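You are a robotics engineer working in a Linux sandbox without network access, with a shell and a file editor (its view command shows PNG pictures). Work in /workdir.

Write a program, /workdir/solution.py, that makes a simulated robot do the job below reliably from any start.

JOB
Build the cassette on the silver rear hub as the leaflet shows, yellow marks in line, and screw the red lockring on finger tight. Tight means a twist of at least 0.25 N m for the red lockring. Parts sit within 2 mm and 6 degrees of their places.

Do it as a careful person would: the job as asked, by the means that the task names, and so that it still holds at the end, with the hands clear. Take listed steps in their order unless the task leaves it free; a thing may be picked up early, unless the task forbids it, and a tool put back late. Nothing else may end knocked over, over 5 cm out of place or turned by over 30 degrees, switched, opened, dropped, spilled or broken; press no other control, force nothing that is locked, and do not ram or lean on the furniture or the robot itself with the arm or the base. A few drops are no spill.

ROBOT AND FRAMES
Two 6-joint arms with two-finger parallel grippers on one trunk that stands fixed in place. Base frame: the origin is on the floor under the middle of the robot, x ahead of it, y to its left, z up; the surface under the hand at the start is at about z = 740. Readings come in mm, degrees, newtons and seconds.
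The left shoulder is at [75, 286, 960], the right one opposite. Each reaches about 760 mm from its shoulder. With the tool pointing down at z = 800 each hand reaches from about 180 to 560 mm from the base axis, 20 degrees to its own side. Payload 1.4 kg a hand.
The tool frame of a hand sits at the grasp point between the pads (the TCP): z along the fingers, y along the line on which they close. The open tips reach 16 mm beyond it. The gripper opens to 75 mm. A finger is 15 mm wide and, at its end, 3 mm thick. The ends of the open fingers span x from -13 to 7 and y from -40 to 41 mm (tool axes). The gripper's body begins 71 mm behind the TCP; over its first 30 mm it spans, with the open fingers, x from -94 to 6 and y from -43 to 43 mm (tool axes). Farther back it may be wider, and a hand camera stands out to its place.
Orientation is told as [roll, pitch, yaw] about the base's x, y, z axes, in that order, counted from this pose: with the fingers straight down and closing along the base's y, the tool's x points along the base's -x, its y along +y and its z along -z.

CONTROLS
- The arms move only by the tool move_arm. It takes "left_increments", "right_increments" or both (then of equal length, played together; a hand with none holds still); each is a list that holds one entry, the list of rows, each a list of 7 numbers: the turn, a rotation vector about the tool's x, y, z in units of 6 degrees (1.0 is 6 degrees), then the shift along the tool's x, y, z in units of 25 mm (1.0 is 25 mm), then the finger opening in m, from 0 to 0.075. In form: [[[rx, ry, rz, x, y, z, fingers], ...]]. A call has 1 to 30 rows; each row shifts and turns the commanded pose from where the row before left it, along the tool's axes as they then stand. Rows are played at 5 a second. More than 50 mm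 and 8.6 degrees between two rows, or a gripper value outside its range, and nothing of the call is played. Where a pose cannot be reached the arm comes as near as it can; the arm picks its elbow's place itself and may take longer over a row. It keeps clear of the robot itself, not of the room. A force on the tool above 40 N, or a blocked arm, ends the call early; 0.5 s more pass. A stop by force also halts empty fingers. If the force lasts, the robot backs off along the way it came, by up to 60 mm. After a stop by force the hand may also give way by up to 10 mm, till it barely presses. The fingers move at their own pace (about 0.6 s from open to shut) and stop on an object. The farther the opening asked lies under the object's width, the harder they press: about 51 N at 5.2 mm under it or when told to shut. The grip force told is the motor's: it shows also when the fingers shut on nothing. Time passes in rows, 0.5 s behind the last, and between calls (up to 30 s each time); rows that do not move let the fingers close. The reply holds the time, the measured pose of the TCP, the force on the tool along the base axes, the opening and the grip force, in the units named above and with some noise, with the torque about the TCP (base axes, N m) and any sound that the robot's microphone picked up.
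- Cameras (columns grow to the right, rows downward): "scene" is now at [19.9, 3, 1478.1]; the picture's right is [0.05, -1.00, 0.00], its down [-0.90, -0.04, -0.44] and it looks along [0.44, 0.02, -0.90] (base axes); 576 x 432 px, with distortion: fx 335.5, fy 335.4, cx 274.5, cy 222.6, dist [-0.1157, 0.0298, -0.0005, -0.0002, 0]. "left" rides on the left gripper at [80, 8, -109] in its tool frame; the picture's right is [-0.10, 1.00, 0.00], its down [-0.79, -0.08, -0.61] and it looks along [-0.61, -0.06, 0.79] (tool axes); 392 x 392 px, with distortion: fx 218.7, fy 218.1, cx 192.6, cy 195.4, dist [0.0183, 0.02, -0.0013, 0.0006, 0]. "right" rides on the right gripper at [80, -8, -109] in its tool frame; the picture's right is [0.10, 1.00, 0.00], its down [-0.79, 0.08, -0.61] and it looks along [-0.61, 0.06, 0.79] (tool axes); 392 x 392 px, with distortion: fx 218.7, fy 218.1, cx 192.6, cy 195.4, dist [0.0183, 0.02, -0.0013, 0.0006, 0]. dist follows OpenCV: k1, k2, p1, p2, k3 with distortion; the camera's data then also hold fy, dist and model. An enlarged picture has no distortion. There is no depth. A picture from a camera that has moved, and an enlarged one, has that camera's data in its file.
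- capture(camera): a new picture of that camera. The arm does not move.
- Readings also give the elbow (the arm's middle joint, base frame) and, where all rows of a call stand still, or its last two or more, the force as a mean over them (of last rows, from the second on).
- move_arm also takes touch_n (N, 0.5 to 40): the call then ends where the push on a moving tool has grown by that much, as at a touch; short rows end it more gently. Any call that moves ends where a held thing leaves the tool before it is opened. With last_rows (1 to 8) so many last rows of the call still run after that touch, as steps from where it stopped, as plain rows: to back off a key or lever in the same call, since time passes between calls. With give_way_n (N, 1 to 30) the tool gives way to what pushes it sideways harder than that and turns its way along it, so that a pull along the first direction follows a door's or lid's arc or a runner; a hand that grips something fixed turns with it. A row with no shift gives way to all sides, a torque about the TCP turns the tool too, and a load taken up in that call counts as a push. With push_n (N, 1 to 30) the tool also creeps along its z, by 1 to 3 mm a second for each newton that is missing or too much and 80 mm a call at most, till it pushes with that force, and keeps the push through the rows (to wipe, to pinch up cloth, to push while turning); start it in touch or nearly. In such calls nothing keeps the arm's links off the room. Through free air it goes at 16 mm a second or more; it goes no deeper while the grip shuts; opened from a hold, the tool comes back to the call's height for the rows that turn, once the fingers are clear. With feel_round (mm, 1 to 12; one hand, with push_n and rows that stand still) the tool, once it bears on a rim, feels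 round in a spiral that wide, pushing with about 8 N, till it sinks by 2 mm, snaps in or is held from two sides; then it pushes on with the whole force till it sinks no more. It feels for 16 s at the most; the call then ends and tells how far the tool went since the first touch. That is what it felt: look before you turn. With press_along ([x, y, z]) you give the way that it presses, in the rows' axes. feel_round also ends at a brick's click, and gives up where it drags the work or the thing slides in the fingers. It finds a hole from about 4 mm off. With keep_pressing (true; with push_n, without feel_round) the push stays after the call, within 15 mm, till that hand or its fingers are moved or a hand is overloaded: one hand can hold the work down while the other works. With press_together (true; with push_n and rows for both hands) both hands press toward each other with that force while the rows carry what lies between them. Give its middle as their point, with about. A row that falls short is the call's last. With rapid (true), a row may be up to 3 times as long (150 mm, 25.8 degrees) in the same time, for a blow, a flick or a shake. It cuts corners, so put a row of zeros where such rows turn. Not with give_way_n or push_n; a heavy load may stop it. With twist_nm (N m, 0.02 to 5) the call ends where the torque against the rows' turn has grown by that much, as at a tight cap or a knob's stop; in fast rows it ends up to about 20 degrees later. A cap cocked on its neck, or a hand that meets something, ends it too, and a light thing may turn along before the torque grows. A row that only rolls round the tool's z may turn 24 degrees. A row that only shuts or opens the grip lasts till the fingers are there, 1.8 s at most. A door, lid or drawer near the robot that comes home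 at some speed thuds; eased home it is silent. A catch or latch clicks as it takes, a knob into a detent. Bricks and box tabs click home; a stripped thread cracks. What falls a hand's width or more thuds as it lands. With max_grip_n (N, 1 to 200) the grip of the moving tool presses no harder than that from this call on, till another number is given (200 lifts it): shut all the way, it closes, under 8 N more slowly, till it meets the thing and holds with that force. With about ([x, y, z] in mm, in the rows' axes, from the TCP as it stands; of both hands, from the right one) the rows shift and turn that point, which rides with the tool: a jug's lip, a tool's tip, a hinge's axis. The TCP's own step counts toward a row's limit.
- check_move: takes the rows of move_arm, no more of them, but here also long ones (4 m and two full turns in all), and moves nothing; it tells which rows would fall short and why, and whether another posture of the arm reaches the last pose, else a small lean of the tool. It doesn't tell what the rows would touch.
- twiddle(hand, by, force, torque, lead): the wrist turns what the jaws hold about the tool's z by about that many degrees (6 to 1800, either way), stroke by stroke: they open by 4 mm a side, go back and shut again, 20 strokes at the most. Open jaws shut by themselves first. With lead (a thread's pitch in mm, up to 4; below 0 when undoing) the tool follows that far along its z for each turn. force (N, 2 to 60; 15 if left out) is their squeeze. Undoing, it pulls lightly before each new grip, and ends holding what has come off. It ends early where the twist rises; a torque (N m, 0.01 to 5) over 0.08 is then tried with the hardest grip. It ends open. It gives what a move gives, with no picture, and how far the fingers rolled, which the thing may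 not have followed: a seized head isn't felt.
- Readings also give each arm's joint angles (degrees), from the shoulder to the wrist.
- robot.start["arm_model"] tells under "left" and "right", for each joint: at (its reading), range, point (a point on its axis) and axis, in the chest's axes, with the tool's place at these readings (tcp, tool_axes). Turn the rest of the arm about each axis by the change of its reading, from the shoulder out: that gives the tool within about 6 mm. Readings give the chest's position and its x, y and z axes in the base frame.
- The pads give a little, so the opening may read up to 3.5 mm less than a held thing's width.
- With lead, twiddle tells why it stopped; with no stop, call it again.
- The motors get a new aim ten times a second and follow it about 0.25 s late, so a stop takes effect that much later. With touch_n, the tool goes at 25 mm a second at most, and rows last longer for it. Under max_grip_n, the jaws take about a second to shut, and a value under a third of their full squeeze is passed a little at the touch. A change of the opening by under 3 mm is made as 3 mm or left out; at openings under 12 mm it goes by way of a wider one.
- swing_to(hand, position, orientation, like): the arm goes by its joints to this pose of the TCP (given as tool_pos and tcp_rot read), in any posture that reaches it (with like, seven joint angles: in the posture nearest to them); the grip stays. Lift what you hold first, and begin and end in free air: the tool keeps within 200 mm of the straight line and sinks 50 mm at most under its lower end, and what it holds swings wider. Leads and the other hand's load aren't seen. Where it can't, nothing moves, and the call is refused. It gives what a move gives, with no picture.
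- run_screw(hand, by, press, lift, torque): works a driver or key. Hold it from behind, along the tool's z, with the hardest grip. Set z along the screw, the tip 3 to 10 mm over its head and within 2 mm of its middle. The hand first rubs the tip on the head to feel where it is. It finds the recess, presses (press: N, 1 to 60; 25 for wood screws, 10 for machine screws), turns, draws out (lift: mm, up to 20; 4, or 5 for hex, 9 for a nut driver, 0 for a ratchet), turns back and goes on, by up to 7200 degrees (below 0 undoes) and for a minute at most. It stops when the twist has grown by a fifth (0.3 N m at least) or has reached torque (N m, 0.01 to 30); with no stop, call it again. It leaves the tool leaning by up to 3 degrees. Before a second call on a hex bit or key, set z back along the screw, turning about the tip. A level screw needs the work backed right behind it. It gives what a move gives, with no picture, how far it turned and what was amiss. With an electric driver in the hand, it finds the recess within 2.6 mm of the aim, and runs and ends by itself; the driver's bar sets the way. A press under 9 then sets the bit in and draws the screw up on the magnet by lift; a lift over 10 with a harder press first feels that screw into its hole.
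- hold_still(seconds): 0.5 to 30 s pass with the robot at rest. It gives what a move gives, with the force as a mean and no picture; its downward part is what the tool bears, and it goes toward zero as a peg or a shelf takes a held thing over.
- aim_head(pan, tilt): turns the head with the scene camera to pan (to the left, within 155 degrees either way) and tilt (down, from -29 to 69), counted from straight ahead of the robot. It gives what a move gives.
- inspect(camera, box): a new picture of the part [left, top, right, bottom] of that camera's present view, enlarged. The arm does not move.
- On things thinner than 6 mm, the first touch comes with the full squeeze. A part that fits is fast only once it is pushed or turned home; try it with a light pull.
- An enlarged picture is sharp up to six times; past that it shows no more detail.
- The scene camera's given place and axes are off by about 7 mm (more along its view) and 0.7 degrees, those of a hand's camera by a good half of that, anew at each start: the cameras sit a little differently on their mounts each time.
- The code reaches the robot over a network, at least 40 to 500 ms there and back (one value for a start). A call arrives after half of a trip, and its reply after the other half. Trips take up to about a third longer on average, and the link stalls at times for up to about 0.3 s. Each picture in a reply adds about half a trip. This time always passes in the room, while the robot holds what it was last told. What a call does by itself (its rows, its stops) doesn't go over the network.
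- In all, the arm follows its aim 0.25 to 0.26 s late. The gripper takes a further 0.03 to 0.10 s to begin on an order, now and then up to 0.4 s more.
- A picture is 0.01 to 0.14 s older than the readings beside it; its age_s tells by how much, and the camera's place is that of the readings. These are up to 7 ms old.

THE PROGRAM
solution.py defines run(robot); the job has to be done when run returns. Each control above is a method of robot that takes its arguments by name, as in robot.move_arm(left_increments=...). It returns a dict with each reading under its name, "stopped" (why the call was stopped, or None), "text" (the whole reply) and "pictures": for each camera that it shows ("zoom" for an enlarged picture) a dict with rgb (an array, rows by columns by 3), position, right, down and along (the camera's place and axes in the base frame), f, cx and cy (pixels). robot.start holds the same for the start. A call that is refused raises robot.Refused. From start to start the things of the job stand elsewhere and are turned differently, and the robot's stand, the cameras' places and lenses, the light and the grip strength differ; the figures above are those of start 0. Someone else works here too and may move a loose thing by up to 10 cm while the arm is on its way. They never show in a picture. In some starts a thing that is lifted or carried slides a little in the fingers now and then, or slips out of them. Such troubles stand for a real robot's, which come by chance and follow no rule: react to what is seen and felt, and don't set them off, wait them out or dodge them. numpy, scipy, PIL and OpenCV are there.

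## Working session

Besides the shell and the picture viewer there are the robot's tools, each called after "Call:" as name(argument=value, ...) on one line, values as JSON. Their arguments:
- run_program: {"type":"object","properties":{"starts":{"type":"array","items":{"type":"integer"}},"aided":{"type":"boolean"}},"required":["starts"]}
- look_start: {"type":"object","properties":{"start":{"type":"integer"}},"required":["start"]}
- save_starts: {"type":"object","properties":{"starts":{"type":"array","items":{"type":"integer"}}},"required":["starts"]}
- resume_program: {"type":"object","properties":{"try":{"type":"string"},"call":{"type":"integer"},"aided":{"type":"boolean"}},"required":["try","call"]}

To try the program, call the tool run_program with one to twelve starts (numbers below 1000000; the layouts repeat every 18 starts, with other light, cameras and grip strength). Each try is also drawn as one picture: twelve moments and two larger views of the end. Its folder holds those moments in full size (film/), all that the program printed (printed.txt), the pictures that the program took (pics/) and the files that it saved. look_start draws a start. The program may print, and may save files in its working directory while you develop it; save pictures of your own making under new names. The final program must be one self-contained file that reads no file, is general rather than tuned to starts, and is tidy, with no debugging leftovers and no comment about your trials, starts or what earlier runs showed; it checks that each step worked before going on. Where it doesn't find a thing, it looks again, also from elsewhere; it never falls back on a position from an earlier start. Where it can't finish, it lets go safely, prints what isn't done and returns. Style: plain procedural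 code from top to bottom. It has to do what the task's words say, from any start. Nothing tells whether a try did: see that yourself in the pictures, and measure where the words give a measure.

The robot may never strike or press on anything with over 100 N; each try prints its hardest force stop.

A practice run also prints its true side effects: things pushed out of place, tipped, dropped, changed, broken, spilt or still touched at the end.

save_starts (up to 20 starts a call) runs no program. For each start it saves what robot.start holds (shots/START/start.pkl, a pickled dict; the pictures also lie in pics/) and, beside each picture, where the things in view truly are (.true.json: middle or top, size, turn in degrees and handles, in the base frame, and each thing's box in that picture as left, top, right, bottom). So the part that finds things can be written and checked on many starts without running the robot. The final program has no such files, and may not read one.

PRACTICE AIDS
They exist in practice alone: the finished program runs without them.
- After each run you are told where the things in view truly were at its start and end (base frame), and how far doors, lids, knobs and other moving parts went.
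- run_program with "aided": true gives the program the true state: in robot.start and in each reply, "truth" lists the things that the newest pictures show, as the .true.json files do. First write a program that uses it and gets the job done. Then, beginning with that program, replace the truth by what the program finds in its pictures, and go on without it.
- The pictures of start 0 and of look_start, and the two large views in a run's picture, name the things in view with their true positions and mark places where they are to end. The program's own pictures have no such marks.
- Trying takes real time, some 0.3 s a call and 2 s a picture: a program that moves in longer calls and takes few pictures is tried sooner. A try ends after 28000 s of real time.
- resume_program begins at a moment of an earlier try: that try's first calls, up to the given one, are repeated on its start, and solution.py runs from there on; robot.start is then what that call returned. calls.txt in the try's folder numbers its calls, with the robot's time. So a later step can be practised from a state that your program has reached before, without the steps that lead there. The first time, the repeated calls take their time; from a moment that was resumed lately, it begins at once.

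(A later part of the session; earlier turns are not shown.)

View /workdir/runs/057_start200/film.png

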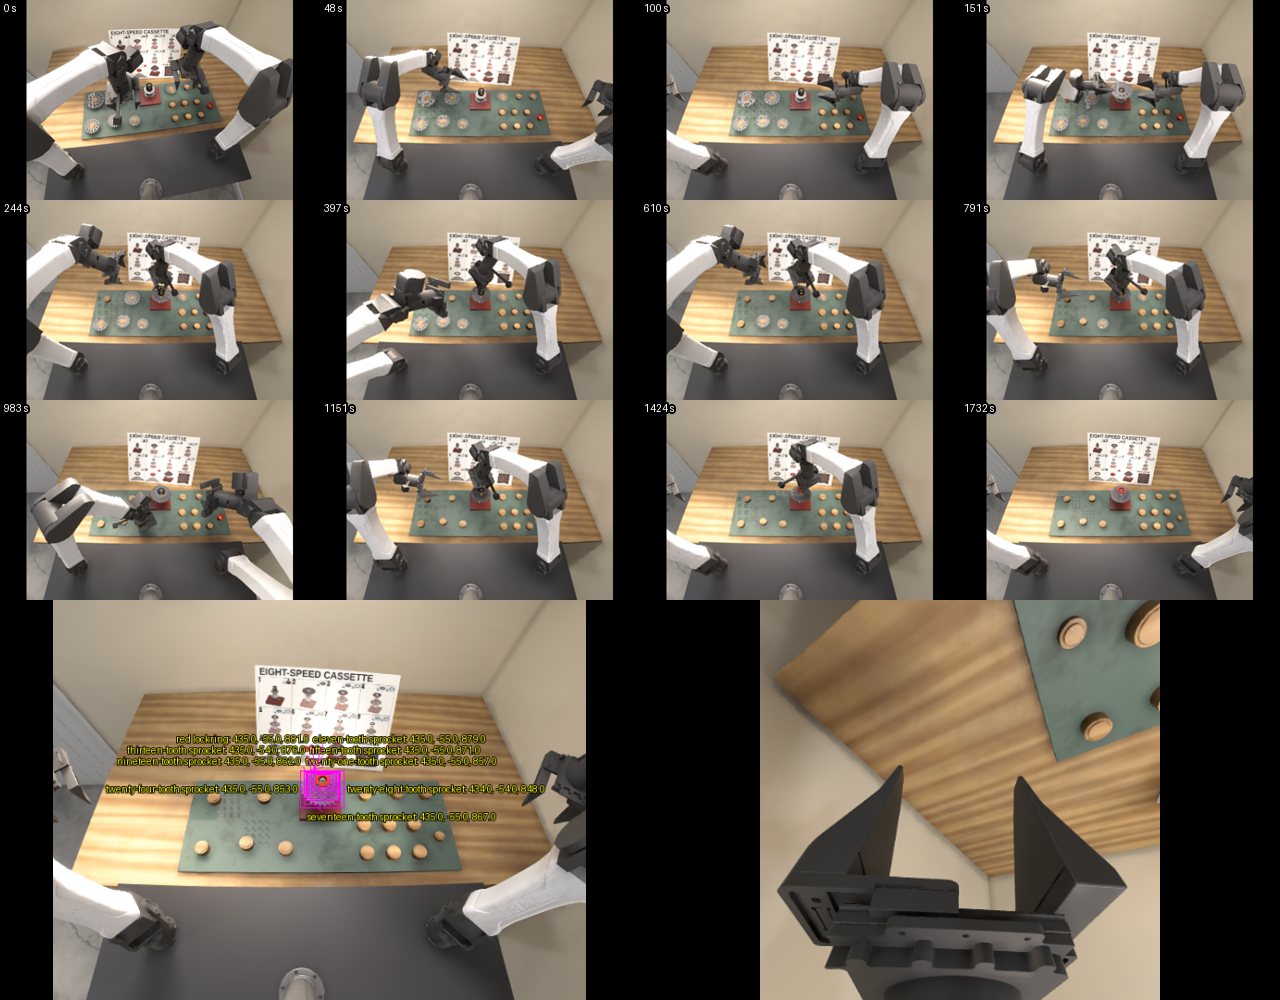

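```bash
cd /workdir && sed -n 420,900p solution.py
```

```text
def pedestal_outline(kind):
    """An empty pedestal, in the frame of the part that belongs on it."""
    (radius, height, stub), seat = pedestal_of(kind), -height_of(kind)

    def outline(eye):
        near = bearing(eye)
        return np.vstack([arc(stub, seat + (3.5 if kind == "lockring" else 2.3), 24, 0.7, near, 90),
                          arc(radius, seat, 44, 1.0, near, 125), arc(radius, seat - height, 20, 1.0, near, 60)])

    return outline


def on_hub_outline(kind, height):
    """A part's outline without what the hub hides when the part's top face is at this height on it."""
    part = part_outline(kind)

    def outline(eye):
        edges = part(eye)
        hidden = behind_cylinder(edges[:, :3], eye, 18.2, -height, -height - FREEHUB_LENGTH)
        return without(edges, hidden | behind_cylinder(edges[:, :3], eye, 5.5, AXLE_HEIGHT - height, -height - 20))

    return outline


def hub_outline(stack):
    """The hub with these parts on it."""
    top = np.vstack([arc(4.06, 8.18, 20), arc(7.52, 2.26, 24), arc(14.58, 0, 40, 0.7), arc(15.47, 0, 40)]
                    + [arc(17.3, -0.9, 3, 1.0, middle, 0.8 * half) for middle, half in RIBS])
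    stripe = np.vstack([segment(polar(15.47, a, 0), polar(15.47, a, -15.15), 6) for a in (-13.2, 13.2)]
                       + [arc(15.47, -15.15, 5, 1.0, 0, 11)])
    flange = np.vstack([arc(29, -38, 60), arc(20.47, -33.6, 40)]
                       + [arc(1.1, -38, 5, 0.7, centre=polar(24.93, a)) for a in np.arange(16) * 22.5])
    sprockets = [(kind, level) for kind, level in stack_levels(stack) if kind in SPROCKETS]
    solids = [(4.9, 7.5, 0), (15.3, -0.2, -FREEHUB_LENGTH), (20.0, -33.8, -38)]
    solids += [(radius_of(kind) - 4, level - 0.4, level - 1.4) for kind, level in sprockets]
    solids += [(21.0, level - 0.2, level - 2.6) for kind, level in stack_levels(stack)[-2:] if kind == "spacer"]
    solids += [(20.0, level + 1, level - 10) for kind, level in stack_levels(stack) if kind == "lockring"]

    def outline(eye):
        edges = [top, arc(4.85, 7.44, 10, 0.5, bearing(eye) + 180, 70)] + [stripe] * (abs(bearing(eye)) < 40)
        edges = [] if "lockring" in stack else edges
        lower = [] if stack else [flange]
        for kind, level in sprockets:
            rows = sprocket_outline(kind)(eye - level * UP) + [0, 0, level, 0, 0, 0, 0]
            near = rows[:, :2] @ unit(eye[:2]) > -5
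            rows[:, 6] *= np.where(near, 0.7, 0.3)
            lower.append(rows if kind == sprockets[-1][0] else rows[near & (np.hypot(*rows[:, :2].T) > radius_of(kind) - 7)][::2])
        lower = np.vstack(lower)
        edges = np.vstack(edges + [lower[~behind_cylinder(lower[:, :3], eye, 17.5, 0, -FREEHUB_LENGTH)]])
        for solid in solids:
            edges = edges[~behind_cylinder(edges[:, :3], eye, *solid)]
        return edges

    return outline


def hidden_by_hand(tool, width, eye):
    """A test for the points that the fingers or the gripper's body hide from the eye."""
    eye = (eye - tool[0]) @ tool[1]

    def hidden(points):
        points = (points - tool[0]) @ tool[1]

        def crossing(axis, level):
            share = (level - points[:, axis]) / (eye[axis] - points[:, axis] + 1e-9)
            return (points + (eye - points) * np.where((share > -0.01) & (share < 1), share, 1e6)[:, None]).T

        x, y, _ = crossing(2, -62)
        found = (x > -94) & (x < 10) & (np.abs(y) < 46)
        for side, (beyond, tip) in product((1, -1), ((0, 17), (3, 17), (8, -12), (15, -28))):
            x, _, z = crossing(1, side * (width / 2 + beyond))
            found |= (z < tip) & (z > -65) & (x < 8) & (x > 0.9 * (z - 16) - 6)
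        return found

    return hidden


def hidden_by_part(kind, pose, eye):
    """A test for the points that a part hides from the eye."""
    eye = (eye - pose[0]) @ pose[1]

    def hidden(points):
        points = (points - pose[0]) @ pose[1]
        found = np.zeros(len(points), bool)
        for level in (0.5, -height_of(kind)):
            share = (level - points[:, 2]) / (eye[2] - points[:, 2])
            radius = np.linalg.norm((points + (eye - points) * share[:, None])[:, :2], axis=1)
            found |= (share > 0) & (radius < radius_of(kind) + 1) & (radius > (11 if kind == "lockring" else 16))
        return found

    return hidden


def hidden_by_post(post, eye):
    """A test for the points that an upright post (x, y, top, radius) hides from the eye."""
    foot = np.r_[post[:2], 0]
    return lambda points: behind_cylinder(points - foot, eye - foot, post[3], post[2] - 4, 0)


def finger_outline(eye):
    """The edges of the open fingers that the hand's own camera sees, in the tool's frame."""
    edges = []
    for side in (1, -1):
        ends = [((7, 40.33, 14.5), (7, 45.04, -12), 12, 1), ((7, 45.04, -12), (7, 52.3, -28), 12, 1),
                ((4.5, 37.5, 15.7), (-3.4, 37.5, 15.7), 6, 1), ((-4.4, 37.5, 15.7), (-23, 37.5, -6), 14, 1),
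                ((7, 38.9, 15.6), (7, 39.3, 15.6), 2, 3)]
        edges += [segment(np.multiply(a, (1, side, 1)), np.multiply(b, (1, side, 1)), count, weight)
                  for a, b, count, weight in ends]
    return np.vstack(edges)


# ---------------------------------------------------------------- the arms' geometry

JOINT_RANGE = np.array([[-148, 173], [-88, 118], [2, 175], [-88, 88], [2, 178], [-118, 118]], float)
UPPER_ARM, FOREARM, FOREARM_CRANK, WRIST_LINK = 264.0, 252.24, 13.761, 74.0
WRIST_TO_TCP = np.array([166.3, 0.0, -44.0])
WRIST_TO_TOOL = about("y", 90)
FULL_OPENING = 75.0
HAND, BODY, ARM, WRIST, UNLADEN = slice(46), slice(12, None), slice(42, None), slice(50, 51), slice(51)
DECK_CORNER = np.array([165.0, 430.0, 853.0])
SHOULDER_BALL = np.array([[80.0, 300.0, 960.0, 52.0]])
JOINT_FRICTION = np.array([0.35, -0.7, 0.4, 0.5, 0.45, 0.4])


def shoulder_of(side):
    return np.array([60.0, 300.0 * side, 960.0])


def arm_at(side, joints):
    """The tool's pose at these joint angles, and the places of the elbow and the two wrist joints."""
    axes = about("z", -side * joints[0])
    shoulder = shoulder_of(side) + axes @ [20, 0, 0]
    axes = axes @ about("y", joints[1])
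    elbow = shoulder + axes @ [0, 0, UPPER_ARM]
    axes = axes @ about("y", joints[2] - 90)
    pitch_joint = elbow + axes @ [245, 0, 60]
    axes = axes @ about("y", joints[3])
    wrist = pitch_joint + axes @ [WRIST_LINK, 0, 0]
    axes = axes @ about("z", side * (joints[4] - 90)) @ about("x", -side * joints[5])
    return (wrist + axes @ WRIST_TO_TCP, axes @ WRIST_TO_TOOL), (elbow, pitch_joint, wrist)


def pose_at(side, joints):
    return arm_at(side, joints)[0]


def joints_for(side, pose):
    """The joint angles for a pose of the tool; beyond its reach, those of the stretched arm."""
    axes = pose[1] @ WRIST_TO_TOOL.T
    wrist = pose[0] - axes @ WRIST_TO_TCP - shoulder_of(side)
    axes = about("z", -bearing(wrist)) @ axes
    pitch = np.arctan2(-axes[2, 0], axes[0, 0])
    yaw = np.degrees(np.arcsin(np.clip(axes[1, 0], -1, 1)))
    roll = np.degrees(np.arctan2(-axes[1, 2], axes[1, 1]))
    out = norm(wrist[:2]) - 20 - WRIST_LINK * np.cos(pitch)
    rise = wrist[2] + WRIST_LINK * np.sin(pitch)
    bend = np.arccos(np.clip((out ** 2 + rise ** 2 - UPPER_ARM ** 2 - FOREARM ** 2) / (2 * UPPER_ARM * FOREARM), -1, 1))
    lift = np.degrees(np.arctan2(out, rise) - np.arctan2(FOREARM * np.sin(bend), UPPER_ARM + FOREARM * np.cos(bend)))
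    elbow = np.degrees(bend) + FOREARM_CRANK
    return np.array([-side * bearing(wrist), lift, elbow, wrap(np.degrees(pitch) - lift - elbow + 90),
                     90 + side * yaw, -side * roll])


def room_of(joints):
    """How far a posture is from the joints' limits, the stretched arm, a wrist over the shoulder and the robot's own body."""
    lift, forearm, pitch = np.radians(np.cumsum(joints[1:4]) - [0, FOREARM_CRANK, 0])
    out = UPPER_ARM * np.sin(lift) + FOREARM * np.sin(forearm) + WRIST_LINK * np.sin(pitch)
    room = min((joints - JOINT_RANGE[:, 0]).min(), (JOINT_RANGE[:, 1] - joints).min(), (joints[2] - 30) / 1.5, (out - 80) / 3)
    if room < 0:
        return room
    balls = balls_at(1, joints, 40.0)
    return min(room, (gap_to_deck(balls) - 8) / 1.5, gap_between(balls[HAND], SHOULDER_BALL) / 1.5)


def leaning(azimuth, lean):
    """Tool axes with the fingers leaning from straight down toward azimuth, closing level."""
    return about("z", azimuth) @ about("y", -lean) @ HAND_DOWN


@cache
def hand_balls(side, opening):
    """Balls (middle and radius, in the tool's frame) that stand for the fingers, the gripper and its camera."""
    balls = [(x, s * (opening / 2 + y), z, y) for s in (1, -1)
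             for x, z, y in ((5, 14, 2), (-3, 14, 2), (3, -10, 4), (-22, -10, 4), (-2, -35, 9), (-40, -35, 9))]
    balls += [(x, y, z, 3) for x in (-91, -68, -44, -20, 3) for y in (-40, 0, 40) for z in (-65, -98)]
    balls += [(-44, 0, z, 32) for z in (-120, -160)] + [(86, 9 * side, -118, 22), (35, 0, -115, 22)]
    return np.array(balls, float)


def balls_at(side, joints, opening):
    (place, axes), (elbow, pitch_joint, wrist) = arm_at(side, joints)
    balls = hand_balls(side, opening)
    links = [elbow + (pitch_joint - elbow) * f for f in (0.25, 0.5, 0.75, 1.0)] + [wrist]
    return np.vstack([np.column_stack([balls[:, :3] @ axes.T + place, balls[:, 3]]),
                      np.column_stack([links, [42, 42, 45, 50, 42]])])


def arm_balls(hand, joints, opening):
    return balls_at(hand.side, joints + hand.offsets, opening) + [*hand.base, 0]


def gap_to_posts(balls, posts):
    """The least gap between balls and upright posts, given as rows of x, y, top and radius."""
    beside = np.linalg.norm(balls[:, None, :2] - posts[:, :2], axis=2) - posts[:, 3]
    above = balls[:, None, 2] - posts[:, 2]
    gap = np.where((beside > 0) & (above > 0), np.hypot(beside, above), np.maximum(beside, above))
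    return float((gap - balls[:, 3:]).min())


def gap_to_deck(balls):
    """The least gap between balls and the deck that the robot's arms stand on."""
    beyond = np.column_stack([balls[:, 0], np.abs(balls[:, 1]), balls[:, 2]]) - DECK_CORNER
    return float((np.linalg.norm(beyond.clip(0), axis=1) + beyond.max(1).clip(None, 0) - balls[:, 3]).min())


def gap_between(balls, others):
    return float((np.linalg.norm(balls[:, None, :3] - others[:, :3], axis=2) - balls[:, 3:] - others[:, 3]).min())


def gap_to_sight(balls, eye, target):
    """The least gap between balls and the line of sight from eye to target."""
    way = unit(target - eye)
    along = ((balls[:, :3] - eye) @ way).clip(0, norm(target - eye))
    return float((np.linalg.norm(balls[:, :3] - eye - along[:, None] * way, axis=1) - balls[:, 3]).min())


# ---------------------------------------------------------------- moving a hand
# True poses are those in the scene camera's frame. A hand keeps the pose it was last told (aim), the pose
# it reads, and how its true pose differs from that just now (shift, twist). From all its sightings it
# learns how far its joints are off their readings (offsets) and its shoulder off its place (base).

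SIGHTING_NOISE = np.array([2, 2, 2, 0.6, 0.6, 0.6])
LIKELY_ERRORS = np.array([0.7, 0.8, 1.3, 2.5, 2.5, 2.5, 9, 9, 7])


def new_hand(name):
    return SimpleNamespace(name=name, side=SIDE[name], aim=None, read=None, opening=FULL_OPENING, width=FULL_OPENING,
                           shift=np.zeros(3), twist=np.eye(3), sightings={}, offsets=np.zeros(6), base=np.zeros(3),
                           mount=None, held=None)


def note_readings(bench, reply):
    for hand in bench.hands.values():
        if hand.name + "_tool_pos" in reply:
            axes = Rotation.from_euler("xyz", reply[hand.name + "_tcp_rot"], degrees=True).as_matrix() @ HAND_DOWN
            hand.read = np.array(reply[hand.name + "_tool_pos"], float), axes
            hand.width = reply[hand.name + "_width"]
    return reply


def true_pose(hand):
    return hand.read[0] + hand.shift, hand.twist @ hand.read[1]


def reading_for(hand, pose):
    return pose[0] - hand.shift, hand.twist.T @ pose[1]


def posture_for(hand, pose):
    """The joint readings at which the hand has this true pose."""
    return joints_for(hand.side, shifted(pose, -hand.base)) - hand.offsets


def pose_of(hand, joints):
    """The hand's true pose at these joint readings."""
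    return shifted(pose_at(hand.side, joints + hand.offsets), hand.base)


def set_true_pose(hand, pose):
    hand.shift, hand.twist = pose[0] - hand.read[0], pose[1] @ hand.read[1].T


def learn_true_pose(hand, pose):
    set_true_pose(hand, pose)
    joints = joints_for(hand.side, hand.read)
    slopes = [difference(pose_at(hand.side, joints + step), pose_at(hand.side, joints)) * 100 for step in np.eye(6) / 100]
    equations = np.column_stack([*slopes, np.eye(6, 3), difference(pose, hand.read)]) / SIGHTING_NOISE[:, None]
    hand.sightings[tuple(joints // 30)] = equations
    rows = np.vstack([*hand.sightings.values(), np.eye(9, 10) / LIKELY_ERRORS[:, None]])
    hand.offsets, hand.base = np.split(np.linalg.lstsq(rows[:, :9], rows[:, 9], rcond=None)[0], [6])


def line(start, end, step=25.0, swing=5.0):
    """Poses along the straight way from start to end, one for each row."""
    count = max(1, int(np.ceil(max(norm(end[0] - start[0]) / step, norm(turn_vector(end[1] @ start[1].T)) / swing))))
    return [between(start, end, share) for share in np.arange(1, count + 1) / count]


def play(bench, hand, aims, opening=None, rest=0, **limits):
    """Lead the hand through these aims, one in each row, with one opening or one for each of them.
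    Tells whether the twist limit ended the move; any other early stop is trouble."""
    openings = np.broadcast_to(hand.opening if opening is None else opening, max(len(aims), 1))
    steps = [(aim, width) for start, end, width in zip([hand.aim] + aims, aims, openings)
             for aim in line(start, end, 48, 8.4)]
    steps += [(aims[-1] if aims else hand.aim, openings[-1])] * rest
    for first in range(0, len(steps), 30):
        rows = []
        for aim, hand.opening in steps[first:first + 30]:
            shift, rotation = relative(hand.aim, aim)
            rows.append([float(v) for v in (*turn_vector(rotation) / 6, *shift / 25, hand.opening / 1000)])
            hand.aim = aim
        reply = note_readings(bench, bench.robot.move_arm(**{hand.name + "_increments": [rows]}, **limits))
        if reply["stopped"] or "out of reach" in reply["text"]:
            hand.aim = hand.read
            if "torque grew" in str(reply["stopped"]):
                return True
            raise Trouble(f"the {hand.name} arm was {reply['stopped'] or 'short of its aim'}")
    return False


def glide(bench, hand, pose):
    """Move the hand straight to a true pose nearby."""
    play(bench, hand, line(hand.aim, reading_for(hand, pose), 10), rest=1)


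def trembling(hand, aims, strengths):
    """The same aims with a tremble of the joints on them, about as large as friction lets them trail."""
    postures = [joints_for(hand.side, aim) + JOINT_FRICTION * strength * (-1) ** row
                for row, (aim, strength) in enumerate(zip(aims, np.broadcast_to(strengths, len(aims))))]
    return [pose_at(hand.side, joints.clip(*JOINT_RANGE.T)) for joints in postures]


def settle(bench, hand, pose, trust=0.5):
    """Move to a true pose and shake the joints' friction out there. The reading then tells where the aim lies."""
    way = line(hand.aim, reading_for(hand, pose), 8, 3)
    aims = trembling(hand, way + way[-1:] * 13, np.r_[np.full(len(way) - 1, 1.8), np.linspace(1.8, 0.5, 14)])
    play(bench, hand, aims + way[-1:])
    hand.aim = between(hand.aim, hand.read, trust)


# ---------------------------------------------------------------- looking

TABLE_HEIGHT = 740.0
PLAN_HEIGHT = TABLE_HEIGHT + 31
WORK_AREA = (190, 690), (-560, 560)
SURE_SHARE = 0.42
FOUND_SHARE = 0.53
GOOD_SHARE = 0.68
CLEAR_MARK = 0.5
EDGE_ON = 0.15


def new_bench(robot):
    bench = SimpleNamespace(robot=robot, hands={name: new_hand(name) for name in SIDE}, lenses={}, hub=None, stack=[],
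                            grasp=None, loose=None, parts=[], homes=[], missed=[], floor=TABLE_HEIGHT + 12)
    note_readings(bench, robot.start)
    for camera, picture in robot.start["pictures"].items():
        bench.lenses[camera] = make_view(picture, camera_pose(picture))
    for hand in bench.hands.values():
        hand.aim = hand.read
        hand.mount = hand.given_mount = relative(hand.read, bench.lenses[hand.name]["pose"])
    return bench


def eye_of(bench, camera):
    if camera == "scene":
        return bench.lenses["scene"]["pose"]
    return compose(true_pose(bench.hands[camera]), bench.hands[camera].mount)


def hidden_by_hands(bench, eye):
    left, right = (hidden_by_hand(true_pose(hand), hand.width, eye) for hand in bench.hands.values())
    return lambda points: left(points) | right(points)


def look(bench, camera, centre, radius):
    """An enlarged view of the ball round centre."""
    lens = {**bench.lenses[camera], "pose": eye_of(bench, camera)}
    size = np.array(lens["image"].shape[1::-1], float)
    across = np.vstack([lens["pose"][1].T[:2], -lens["pose"][1].T[:2]])
    pixels = project(lens, centre + radius * across)
    half = size * np.clip((np.ptp(pixels, axis=0) / size).max() / 2, 1 / 12, 0.49)
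    middle = np.clip(pixels.mean(0), half, size - half)
    box = [float(v) for v in (*(middle - half), *(middle + half))]
    picture = bench.robot.inspect(camera=camera, box=box)["pictures"]["zoom"]
    if camera != "scene":
        hand = bench.hands[camera]
        hand.read = compose(camera_pose(picture), inverse(hand.given_mount))
    view = make_view(picture, eye_of(bench, camera))
    return {**view, "hidden": hidden_by_hands(bench, view["pose"][0])}


def aim_head(bench, pan, tilt):
    note_readings(bench, bench.robot.aim_head(pan=pan, tilt=tilt))
    picture = bench.robot.capture(camera="scene")["pictures"]["scene"]
    bench.lenses["scene"] = make_view(picture, camera_pose(picture))


def calibrate_camera(bench, hand):
    """Find from the open fingers how the hand's camera really sits."""
    hand.mount = hand.given_mount
    views = []
    for y in (-38, 38):
        view = look(bench, hand.name, compose(true_pose(hand), (np.array([3.0, y, 4.0]), np.eye(3)))[0], 22)
        views.append({**view, "pose": hand.given_mount, "hidden": None})
    guesses = [(depth * unit(hand.given_mount[0]), np.eye(3)) for depth in range(-12, 13, 2)]
    fits = [locate(views, finger_outline, guess, [5, 5, 5, 0.4, 0.4, 0.4], 10) for guess in guesses]
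    tool, share = max(fits, key=lambda fit: fit[1])
    if share > 0.5:
        hand.mount = relative(tool, hand.given_mount)


def leeway(span):
    """Slack, span, depth and tilt for locating a thing that may be this far from where a hand is thought to be."""
    return [span] * 3 + [1.2 + span / 6] * 3, span, span / 2, span / 4


def take_bearings(hand, seen, known, span):
    """A thing of known pose was seen at another through this hand's camera: correct the hand's true pose."""
    away = difference(seen, known)
    if norm(away[:3]) > 2 * span + 6 or norm(away[3:]) > span / 3 + 5:
        raise Trouble(f"the {hand.name} hand's camera and the scene camera disagree")
    learn_true_pose(hand, compose(known, relative(seen, true_pose(hand))))


def bearings_from_pedestal(bench, hand, home, part, span):
    """Correct the hand's true pose by a pedestal, if enough of that shows beside the part. Tells whether it did."""
    outline = pedestal_outline(home.kind)
    view = look(bench, hand.name, home.pose[0] - 10 * UP, 30 + span)
    view = hiding(view, [hidden_by_part(part.kind, part.pose, view["pose"][0])] if part else [])
    if visible_share(view, outline, home.pose) < 0.45:
        return False
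    seen, share = locate([view], outline, home.pose, *leeway(span))
    found = share > FOUND_SHARE and visible_share(view, outline, seen) > 0.45
    if found:
        take_bearings(hand, seen, home.pose, span)
    return found


def plan_view(bench):
    """The work area from straight above at the parts' height, one pixel to the millimetre (rows along x)."""
    xs, ys = (np.arange(*span) for span in WORK_AREA)
    points = np.stack(np.broadcast_arrays(xs[:, None], ys, PLAN_HEIGHT), -1).astype(float)
    plan, closest = np.zeros(points.shape, np.float32), np.full(points.shape[:2], np.inf)
    for x in np.linspace(*WORK_AREA[0], 5)[1::2]:
        for y in np.linspace(*WORK_AREA[1], 9)[1::2]:
            view = look(bench, "scene", np.array([x, y, PLAN_HEIGHT]), 135)
            pixels = project(view, points)
            distance = np.hypot(points[..., 0] - x, points[..., 1] - y)
            better = in_picture(view, pixels, 1) & (distance < closest)
            plan[better], closest[better] = sample(view["image"], pixels)[better], distance[better]
    return plan


def at_height(bench, spot, height):
    """Where a thing that shows at this spot of the plan view is, if it lies at that height."""
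    eye = eye_of(bench, "scene")[0]
    return eye + (np.r_[spot, PLAN_HEIGHT] - eye) * (height - eye[2]) / (PLAN_HEIGHT - eye[2])


def peaks_of(score, count, apart):
    """The highest places of a score over the plan view, as (x, y)."""
    score, found = score.copy(), []
    for _ in range(count):
        row, column = np.unravel_index(score.argmax(), score.shape)
        found.append(np.array([row + WORK_AREA[0][0], column + WORK_AREA[1][0]], float))
        score[max(row - apart, 0):row + apart, max(column - apart, 0):column + apart] = -np.inf
    return found


def disc_grid(radius):
    x, y = np.mgrid[-radius:radius + 1, -radius:radius + 1]
    return np.hypot(x, y), np.arctan2(y, x)


def correlate(image, kernel):
    return fftconvolve(image, kernel[::-1, ::-1], "same")


def teeth_score(plan, teeth):
    """How well a circle of that many teeth is centred on each place of the plan view."""
    radius, angle = disc_grid(int(radius_of(teeth)) + 2)
    band = (np.abs(radius - pitch_radius(teeth) + 1) < 2.5) * 1.0
    band /= band.sum()
    channels = np.moveaxis(np.log(plan + 10), 2, 0)
    kernel = band * np.exp(1j * teeth * angle)
    wave = sum(np.abs(correlate(c, kernel - band * kernel.sum())) ** 2 for c in channels)
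    spread = sum(correlate(c * c, band) - correlate(c, band) ** 2 for c in channels)
    return wave / (spread + 0.003)
```

```bash
cd /workdir && sed -n 900,1360p solution.py
```

```text
    return wave / (spread + 0.003)


def ring_score(image, inner, outer):
    """How well a bright ring with these radii is centred on each place of the image."""
    image = cv2.GaussianBlur(image, (0, 0), 0.8)
    slope = cv2.Sobel(image, -1, 0, 1) + 1j * cv2.Sobel(image, -1, 1, 0)
    slope /= np.abs(slope) + 0.15
    radius, angle = disc_grid(int(outer) + 3)
    bands = [np.exp(-0.5 * (radius - r) ** 2) for r in (inner, outer)]
    rising, falling = (correlate(slope, band / band.sum() * np.exp(-1j * angle)).real for band in bands)
    return rising - falling


def redness(image):
    return np.log((image[..., 0] + 10) / (image[..., 1] + 10))


def mark_turn(views, teeth, pose):
    """The turn that faces the sprocket's pose to its mark, and how much yellower it is there than where the pose
    faces now. The mark is a triangle, yellower and brighter than the metal on both sides of it. Glare can wash it
    out, but not the dark lettering that the larger sprockets have opposite it."""
    radii = (18.7, 19.6) if teeth == 11 else (20.5, 22.3, 24.0)
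    mark = np.array([[(x, y + side * (x / 2 - 6), 0) for x in radii for y in (-0.6, 0, 0.6)] for side in (0, 1, -1)])
    lettering = np.array([[(x, y + side * 7.5, 0) for x in (-20.6, -21.4, -22.2) for y in np.linspace(-2.8, 2.8, 9)]
                          for side in (0, 1, -1)])
    turns = np.arange(teeth) * 360 / teeth
    yellow = bright = dark = 0
    for view in views:
        red, green, blue = np.moveaxis(colours(view, pose, np.array([mark @ about("z", t).T for t in turns])), -1, 0)
        bright += np.median(np.sqrt(green + 10), axis=2)
        yellow += np.median(np.sqrt(green + 10) * (green - blue) / (red + green + blue + 30), axis=2)
        grey = np.sqrt(colours(view, pose, np.array([lettering @ about("z", t).T for t in turns]))[..., 1] + 10).mean(2)
        dark += np.clip(grey[:, 1:].min(1) - grey[:, 0], 0, 0.6) * (teeth >= 15)
    score = yellow + 0.2 * bright
    best = (score[:, 0] - score[:, 1:].max(1) + dark).argmax()
    return turns[best], yellow[best, 0] - yellow[0, 0]


def fit_part(views, kind, guess, slack, span, depth=0.0, tilt=0.0, clear_mark=None):
    """Find a part near its guessed pose. With clear_mark a sprocket may be turned any way,
    and its pose goes over to another tooth if the mark is at least that clear there."""
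    outline, any_turn = part_outline(kind), kind in SPROCKETS and clear_mark is not None
    pose, share = locate(views, outline, guess, slack, span, depth, tilt, 180 / kind if any_turn else 0)
    if any_turn:
        angle, clear = mark_turn(views, kind, pose)
        if angle and clear > clear_mark:
            pose, share = refine(views, outline, (pose[0], pose[1] @ about("z", angle)), slack, (2.5, 1.5, 1.5))
    return pose, share


def fit_lying_part(bench, kind, place, depth):
    """Fit a part that lies level near place in the scene camera; gives its pose and the share matched.
    A sprocket seen before keeps its turn unless its mark clearly shows another."""
    view = look(bench, "scene", place, radius_of(kind) + 21)
    turns = [heading(part.pose[1]) for part in bench.parts if part.kind == kind]
    guess, clear_mark = (place, about("z", turns[0] if turns else 0)), CLEAR_MARK if turns else -np.inf
    pose, share = fit_part([view], kind, guess, [20, 20, depth, 1, 1, 30], 13, depth, 0, clear_mark)
    return (pose[0], about("z", heading(pose[1]))), share


def likeness(plan, kind):
    """How much each place of the plan view looks like the middle of such a part."""
    if kind in SPROCKETS:
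        return teeth_score(plan, kind)
    if kind == "spacer":
        return ring_score(-np.log(plan.mean(2) + 10), 16.8, 21.8)
    return ring_score(redness(plan), 11.0, 20.5)


def find_parts(bench, plan, kinds):
    """Look for these parts at the likeliest places of the plan view; gives those that were found lying level."""
    found = []
    for kind in [kind for kind in (*SPROCKETS, "lockring", "spacer") if kind in kinds]:
        sprockets = [part.pose[0][2] for part in found if part.kind in SPROCKETS]
        level, depth = (np.median(sprockets), 5) if len(sprockets) > 2 else (PLAN_HEIGHT, 15)
        wanted, fits = kinds.count(kind), []
        for spot in peaks_of(likeness(plan, kind), wanted + 8, 25):
            good = [pose for pose, share in fits if share > GOOD_SHARE]
            taken = any(norm(place[:2] - spot) < 35 for place, _ in good + [part.pose for part in found])
            on_hub = norm(at_height(bench, spot, bench.hub[0][2] - 30)[:2] - bench.hub[0][:2]) < 65
            if len(good) < wanted and not taken and not on_hub:
                fits.append(fit_lying_part(bench, kind, at_height(bench, spot, level), depth))
        for pose, share in sorted(fits, key=lambda fit: -fit[1])[:wanted]:
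            if share > (GOOD_SHARE if kind == "lockring" else FOUND_SHARE):
                found.append(SimpleNamespace(kind=kind, pose=pose))
    return found


def lies_on(part, home):
    return part.kind == home.kind and norm((part.pose[0] - home.pose[0])[:2]) < 12 and tilt_of(part.pose[1]) < 14


def at_home(bench, part):
    return not bench.homes or any(lies_on(part, home) for home in bench.homes)


def empty_homes(bench):
    return [home for home in bench.homes if not any(lies_on(part, home) for part in bench.parts)]


def nearest(things, place):
    return min(things, key=lambda thing: norm(thing.pose[0] - place))


def rise_of(part):
    """How far the high side of a tipped part's rim lies over its middle."""
    return radius_of(part.kind) * norm(part.pose[1][2, :2])


def lowest_of(part):
    return part.pose[0][2] - rise_of(part) - height_of(part.kind) * part.pose[1][2, 2]


def find_hub(bench, plan):
    """The hub's pose, sought over the reddest broad patches of the plan view (its stand), or None."""
    outline = hub_outline(bench.stack)
    height, depth = (bench.hub[0][2], 1) if bench.hub else (TABLE_HEIGHT + 140, 20)
    red = (redness(plan) > np.log((plan[..., 1] + 10) / (plan[..., 2] + 10)) + 0.25).astype(np.float32)
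    for spot in peaks_of(cv2.blur(red, (121, 121)), 3, 80):
        place = np.r_[spot + [10, 0], height]
        view = look(bench, "scene", place - 20 * UP, 75)
        pose, share = locate([view], outline, (place, about("z", 180)), [40, 40, depth, 1, 1, 20], 35, 0.75 * depth, 0, 30)
        if share > FOUND_SHARE:
            return pose
    return None


# ---------------------------------------------------------------- ways through free air

SAFE_GAP = 18.0
LEAST_GAP = 11.0
ARMS_APART = 78.0
LEAFLET_STEPS = ((105, 50), (135, 120), (170, 260))


def part_posts(parts):
    return [(*part.pose[0][:2], part.pose[0][2] + rise_of(part) + 2, radius_of(part.kind)) for part in parts]


def pedestal_posts(bench):
    posts = []
    for home in empty_homes(bench):
        (x, y, seat), (radius, _, stub) = home.pose[0] - height_of(home.kind) * UP, pedestal_of(home.kind)
        posts += [(x, y, seat + STUB_HEIGHT, stub), (x, y, seat, radius)]
    return posts


def obstacles(bench, except_for=None):
    """Upright posts (x, y, top, radius) for the board, the parts, the empty pedestals, the hub and the leaflet."""
    posts = [(0, 0, bench.floor, 5000)] + part_posts(part for part in bench.parts if part is not except_for) + pedestal_posts(bench)
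    if bench.hub is None:
        return np.array(posts + [(0, 0, TABLE_HEIGHT + 170, 5000)], float)
    x, y, top = bench.hub[0]
    posts += [(x, y, top + AXLE_HEIGHT, 18), (x, y, top - FREEHUB_LENGTH, 45)]
    posts += [(x + along, y + across, bench.floor + 15, 26) for along, across in product((-42, -14, 14, 42), repeat=2)]
    posts += [(x, y, top + level, radius_of(kind)) for kind, level in stack_levels(bench.stack)]
    posts += [(x + behind + 5000, y, bench.floor + height, 5000) for behind, height in LEAFLET_STEPS]
    return np.array(posts, float)


def balls_of(hand, joints):
    """Balls for the arm and for what it holds."""
    balls = arm_balls(hand, joints, hand.opening)
    if hand.held is None:
        return balls
    place, axes = compose(pose_of(hand, joints), hand.held.grip)
    rim = np.vstack([polar(radius_of(hand.held.kind) * f, np.arange(0, 360, 30), -3) for f in (0.4, 0.7, 1.0)])
    return np.vstack([balls, np.column_stack([rim @ axes.T + place, np.full(len(rim), 4.0)])])


def straight_way(side, postures):
    """Postures that lead the tool in straight lines through these ones."""
    poses = [pose_at(side, joints) for joints in postures]
    between_them = [pose for a, b in zip(poses, poses[1:]) for pose in line(a, b, 20, 6)]
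    return np.array(postures[:1] + [joints_for(side, pose) for pose in between_them])


def paced(side, postures):
    """One posture for each row along the way through these ones, eased at both ends."""
    fine = np.vstack([postures[0]] + [np.linspace(a, b, 2 + int(np.abs(b - a).max() / 10))[1:]
                                      for a, b in zip(postures, postures[1:])])
    places = np.array([pose_at(side, joints)[0] for joints in fine])
    steps = np.maximum(np.abs(np.diff(fine, axis=0)).max(1) / 5, np.linalg.norm(np.diff(places, axis=0), axis=1) / 25)
    length = np.r_[0, np.cumsum(steps)]
    shares = np.linspace(0, 1, 3 + int(length[-1]))[1:]
    marks = length[-1] * (shares - 0.06 * np.sin(2 * np.pi * shares))
    return np.column_stack([np.interp(marks, length, angles) for angles in fine.T])


def raised(side, joints, lift):
    return joints_for(side, shifted(pose_at(side, joints), max(lift, 0) * UP))


def plain_ways(side, start, end):
    """Ways from one posture to another, straight or over a higher stop, shortest first."""
    low, high = (pose_at(side, joints)[0][2] for joints in (start, end))
    stops = [[]] + [[raised(side, (start + end) / 2, lift)] for lift in (40, 80, 130)]
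    for height in TABLE_HEIGHT + np.array([130, 175, 220]):
        up, down = raised(side, start, height - low), raised(side, end, height - high)
        stops += [[up], [down], [up, down]]
    ways = [[start] + way + [end] for way in stops]
    return sorted([paced(side, straight_way(side, way)) for way in ways] + [paced(side, way) for way in ways], key=len)


def roundabout_ways(side, start, end):
    """More and more roundabout ways from one posture to another."""
    random = np.random.default_rng(0)
    for spread in np.linspace(15, 70, 10):
        ways = [[start, raised(side, start, random.uniform(0, 120)), (start + end) / 2 + random.uniform(-spread, spread, 6),
                 raised(side, end, random.uniform(0, 60)), end] for _ in range(30)]
        yield from sorted((paced(side, way) for way in ways), key=len)


def free_way(bench, hand, start, end):
    """Postures, one for each row, that keep the arm clear of the things and of the other arm.
    Where an end of the way is close to something, the gap has to grow from there, the faster the better."""
    other = bench.hands[OTHER[hand.name]]
    posts, others = obstacles(bench), balls_of(other, joints_for(other.side, other.read))

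    def gaps(joints):
        balls = balls_of(hand, joints)
        return np.array([min(gap_to_posts(balls, posts), gap_to_deck(balls), gap_between(balls, others)),
                         gap_between(balls[UNLADEN], others[UNLADEN]) - ARMS_APART + SAFE_GAP])

    near_start, near_end = gaps(start) - 3, gaps(end) - 3
    least_room = min(2.0, room_of(start) - 0.5, room_of(end) - 0.5)
    plain = plain_ways(hand.side, start, end)
    for gap, growth, ways in ((SAFE_GAP, 3.5, plain), (SAFE_GAP, 2.0, plain), (SAFE_GAP, 1.5, roundabout_ways(hand.side, start, end)),
                              (LEAST_GAP, 2.0, plain), (SAFE_GAP, 0.3, plain), (LEAST_GAP, 1.0, roundabout_ways(hand.side, start, end))):
        for way in ways:
            grown = growth * np.arange(len(way))[:, None]
            needed = np.minimum(gap, np.minimum(near_start + grown, near_end + grown[::-1]))
            if all(room_of(joints) > least_room and (gaps(joints) > least).all() for joints, least in zip(way, needed)):
                return way
    raise Trouble(f"there is no free way for the {hand.name} arm")


def travel(bench, hand, pose, opening=None):
    """Take the hand to a true pose through free air. The fingers open wider only once it is there."""
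    opening = hand.opening if opening is None else opening
    hand.opening = min(hand.opening, opening)
    way = [pose_at(hand.side, joints) for joints in free_way(bench, hand, joints_for(hand.side, hand.aim), posture_for(hand, pose))]
    try:
        play(bench, hand, way + way[-1:] * 2, [hand.opening] * len(way) + [opening] * 2)
    finally:
        set_true_pose(hand, pose_of(hand, joints_for(hand.side, hand.read)))


def park(bench, hand):
    pose = np.array([270.0, 520.0 * hand.side, 990.0]), leaning(35 * hand.side, 10)
    if norm(true_pose(hand)[0] - pose[0]) > 40:
        travel(bench, hand, pose, hand.opening if hand.held else FULL_OPENING)
        settle(bench, hand, pose, trust=0.9)


# ---------------------------------------------------------------- choosing a grasp
# Parts that fit between the fingers are taken by the rim. The wider sprockets are pinched by
# their faces where they overhang the pedestal: the hand comes in pitched, to clear the board.

TIP_DEPTH = {"spacer": 1.6, "lockring": -1.0, 11: 2.5, 13: 3.3, 15: 4.5, 17: 5.0}
FINGER_CORNER = np.array([7.0, 0.0, 16.0])
FINGER_FACE = np.array([(x, 0, z) for z in np.arange(16.0, -31, -1) for x in (7, 0.93 * z - 20)])
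PINCH_OPENING = 22.0


def is_pinched(kind):
    return 2 * radius_of(kind) > FULL_OPENING


def rim_grasp(kind, azimuth, lean, depth):
    """The tool's pose in the part's frame. The low corner of the leaning fingers reaches past the rim's
    lower edge by depth, and the rim meets them in the middle of their breadth."""
    height, slope = max(depth + rim_height_of(kind) / 2, 3.0), np.tan(np.radians(max(lean, 1)))
    corner = polar(height * slope - min(height * (slope + 1 / slope) / 2, 5.5), azimuth, -rim_height_of(kind) - depth)
    axes = leaning(azimuth, lean)
    return corner - axes @ FINGER_CORNER, axes


def pinch_depth(kind):
    return min(18.0, radius_of(kind) - 26)


def pinch_grasp(kind, azimuth, roll, skew, pitch):
    """The tool's pose in the part's frame, pitched about the middle of the pinch."""
    axes = leaning(azimuth, 90 - pitch) @ about("z", roll)
    middle = polar(pinch_depth(kind) / 2 - radius_of(kind), azimuth + skew, -0.9)
    return middle - axes @ [0, 0, 16 - pinch_depth(kind) / 2], axes


def askew_grip(grasp, askew):
    """A part's pose in the hand when it is turned this far against the grasp's hold."""
    return relative(grasp.hold, (np.zeros(3), about("z", askew)))


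def opening_for(kind, take):
    """How wide the fingers come to the part: those of a pitched hand have to pass over and under its rim."""
    if not is_pinched(kind):
        return min(FULL_OPENING, 2 * radius_of(kind) + 16)
    upward = take[1][:, 1] * np.sign(take[1][2, 1])
    for opening in np.arange(PINCH_OPENING, 50):
        upper, lower = (FINGER_FACE @ take[1].T + take[0] + side * opening / 2 * upward for side in (1, -1))
        upper, lower = (face[np.hypot(*face[:, :2].T) < radius_of(kind) + 1, 2] for face in (upper, lower))
        if (upper > 2.8).all() and (lower < -7.3).all():
            break
    return opening


def grasps_of(kind):
    """Ways to take and to hold the part: the tool's poses in its frame, how it is tipped on the hub
    to give the wrist room, and the way out in the hub's frame once it is let go. A sprocket that can
    only be taken askew of that hold is pinched anew on the hub."""
    if not is_pinched(kind):
        for azimuth, lean in product(range(0, 360, 10), range(0, 46, 5)):
            hold = rim_grasp(kind, azimuth, lean, TIP_DEPTH[kind])
            yield SimpleNamespace(hold=hold, takes=[(hold, 0, 0.3 * lean)], tip=np.eye(3), way_out=45 * UP)
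        return
    for azimuth, roll, skew, tip in product(range(0, 360, 5), (90, -90), (0, -25, 25, -45, 45), (0, 2, 4)):
        steepness_cost = 0.4 + 0.025 * max(skew * np.sign(roll), 0)
        takes = ((pinch_grasp(kind, azimuth - askew, roll, skew, pitch), askew,
                  steepness_cost * (pitch - 22) + 0.1 * abs(skew) + tip + 1.2 * abs(askew))
                 for askew, pitch in product((0, -18, 18), range(22, 53, 6)))
        yield SimpleNamespace(hold=pinch_grasp(kind, azimuth, roll, skew, 0), takes=takes,
                              tip=turn(polar(tip, azimuth + 90)), way_out=polar(-34, azimuth + skew / 2))


def backward_of(pose):
    """The level direction in which a leaning or pitched hand draws back."""
    along = pose[1][:, 2] - (pose[1][:, 0] if abs(pose[1][2, 1]) < 0.3 else 0)
    return -unit(along * [1, 1, 0])


def way_in(part, take):
    """Where the hand waits to look at the part, its last stop, and its pose for taking the part."""
    back = backward_of(take)
    if is_pinched(part.kind):
        shifts = 22 * UP + 32 * back, 3 * UP + (pinch_depth(part.kind) + 6) * back, 0
    else:
        shifts = 35 * UP, 12 * UP, 0
    return [compose(part.pose, shifted(take, shift)) for shift in shifts]


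def release_height(bench, kind):
    """How low the part's underside is brought on the hub: the fingers have to stay clear of the stack."""
    if is_pinched(kind):
        return stack_top(bench.stack) + 7
    return stack_top(bench.stack) + (3.5 if kind == "spacer" else max(1.0, TIP_DEPTH[kind] - 2.5))


def postures_for(hand, poses):
    """The joint angles for all these poses and the least room that they leave, or None."""
    postures, least = [], np.inf
    for pose in poses:
        postures.append(posture_for(hand, pose))
        least = min(least, room_of(postures[-1]))
        if least < 3:
            return None
    return postures, least


def share_in_sight(hand, kind, joints, place, eye):
    """How much of a part that is held at place is not hidden from the eye by the arm that holds it."""
    width = 2.0 if is_pinched(kind) else 2 * radius_of(kind)
    rim = place + polar(radius_of(kind) - 2, np.arange(0, 360, 20))
    by_arm = gap_to_sight(arm_balls(hand, joints, FULL_OPENING)[ARM], eye, place)
    return (1 - hidden_by_hand(pose_of(hand, joints), width, eye)(rim).mean()) * np.clip(0.5 + by_arm / 30, 0, 1)


def merit(room, gap, sight):
    return 14 * np.log(min(room, 16)) + 2 * min(gap, 6) + 10 * sight


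def best_grasp(bench, hand, part, failed):
    """This hand's grasp that leaves the most room at the part and at the hub and is unlike a failed one, or None."""
    posts, eye = obstacles(bench, part), eye_of(bench, "scene")[0]
    best = None
    for grasp in grasps_of(part.kind):
        at_hub = compose((bench.hub[0], bench.hub[1] @ grasp.tip), grasp.hold)
        lowest = shifted(at_hub, release_height(bench, part.kind) * UP)
        placing = postures_for(hand, [at_hub, shifted(at_hub, 35 * UP), lowest, shifted(lowest, bench.hub[1] @ grasp.way_out)])
        for take, askew, cost in grasp.takes if placing else []:
            at_part = compose(part.pose, take)
            promising = best is None or merit(placing[1], np.inf, 1) - cost > best.score
            taking = promising and postures_for(hand, [*way_in(part, take), shifted(at_part, 60 * UP)])
            if not taking:
                continue
            postures, opening = placing[0] + taking[0], opening_for(part.kind, take)
            gap = min(gap_to_posts(arm_balls(hand, joints, opening)[BODY], posts) for joints in postures[2:7])
            depth = opening / 2 * abs(at_part[1][2, 1]) - (at_part[0] + at_part[1] @ FINGER_CORNER - part.pose[0])[2]
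            sight = share_in_sight(hand, part.kind, postures[0], bench.hub[0], eye)
            room = min(placing[1], taking[1])
            again = failed is not None and norm(difference(take, failed.take)[3:]) < 9
            score = merit(room, gap, sight) - cost - 2 * max(depth - 18, 0) - 10 * again
            if gap > 1 and (best is None or score > best.score):
                best = SimpleNamespace(hand=hand, take=take, askew=askew, hold=grasp.hold, tip=grasp.tip,
                                       way_out=grasp.way_out, postures=postures, score=score)
    return best


def plan_grasp(bench, part, failed=None):
    """A grasp for the hand on the part's side of the hub, or else for the other one."""
    for hand in sorted(bench.hands.values(), key=lambda hand: hand.side * (bench.hub[0][1] - part.pose[0][1])):
        grasp = best_grasp(bench, hand, part, failed)
        if grasp:
            return grasp
    raise Trouble(f"neither hand can bring the {name_of(part.kind)} to the hub")


def watch_poses(hand, target):
    """Poses from which the hand's camera sees the target from the side, clear of its own fingers."""
    for azimuth, elevation, distance, roll in product(range(50, 131, 20), (30, 42, 54), (230, 290, 360), range(0, 360, 30)):
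        back = polar(np.cos(np.radians(elevation)), azimuth * hand.side, np.sin(np.radians(elevation)))
        right = unit(np.cross(UP, back))
        axes = np.column_stack([right, np.cross(-back, right), -back]) @ about("z", roll) @ about("x", -18)
        yield compose((target + distance * back, axes), inverse(hand.mount)), 0.12 * abs(azimuth - 85) + 0.03 * distance


def go_and_watch(bench, hand, target, postures=None):
    """Take this hand to where it sees the target while the other one stands still or goes through these postures."""
    posts, eye, other = obstacles(bench), eye_of(bench, "scene")[0], bench.hands[OTHER[hand.name]]
    workers = [arm_balls(other, joints, FULL_OPENING) for joints in postures or [joints_for(other.side, other.read)]]
    choices = []
    for pose, cost in watch_poses(hand, target):
        joints = posture_for(hand, pose)
        room = room_of(joints)
        if room > 8:
            balls = arm_balls(hand, joints, FULL_OPENING)
            gap = min(gap_to_posts(balls, posts), gap_between(balls, np.vstack(workers)) - ARMS_APART + 25)
            sight = min(gap_to_sight(workers[0][BODY], compose(pose, hand.mount)[0], target),
                        gap_to_sight(balls, eye, target) - 30)
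            there = norm(difference(pose, true_pose(hand))) < 30
            score = 0.5 * min(room, 16) + 0.3 * min(gap, 50) + 0.4 * min(sight, 40) - cost + 3 * there
            if gap > 25:
                choices.append((score, pose, there))
    if not choices:
        raise Trouble(f"the {hand.name} hand finds no place to watch from")
    _, pose, there = max(choices, key=lambda choice: choice[0])
    if not there:
        travel(bench, hand, pose, FULL_OPENING)


# ---------------------------------------------------------------- picking a part up

EMPTY_WIDTH = 0.25


def sight_part(bench, hand, part, span):
    """Look at a lying part with the hand's camera and correct the hand's true pose by it, or by its pedestal
    if the part shows edge on. A turn that is too large to be the hand's error is the part's own."""
    if facing(eye_of(bench, hand.name)[0], part.pose) < EDGE_ON:
        bearings_from_pedestal(bench, hand, nearest(bench.homes, part.pose[0]), part, span)
        return
    view = look(bench, hand.name, part.pose[0], radius_of(part.kind) + span + 4)
    seen, share = fit_part([view], part.kind, part.pose, *leeway(span))
    if span > 10 or share < GOOD_SHARE:
        seen, share = fit_part([view], part.kind, part.pose, *leeway(span), CLEAR_MARK)
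    if share < SURE_SHARE:
        raise Trouble(f"the {name_of(part.kind)} is not where it was")
    spin = heading(relative(part.pose, seen)[1])
    if abs(spin) > 1 + span / 4:
        part.pose = part.pose[0], part.pose[1] @ about("z", spin)
```

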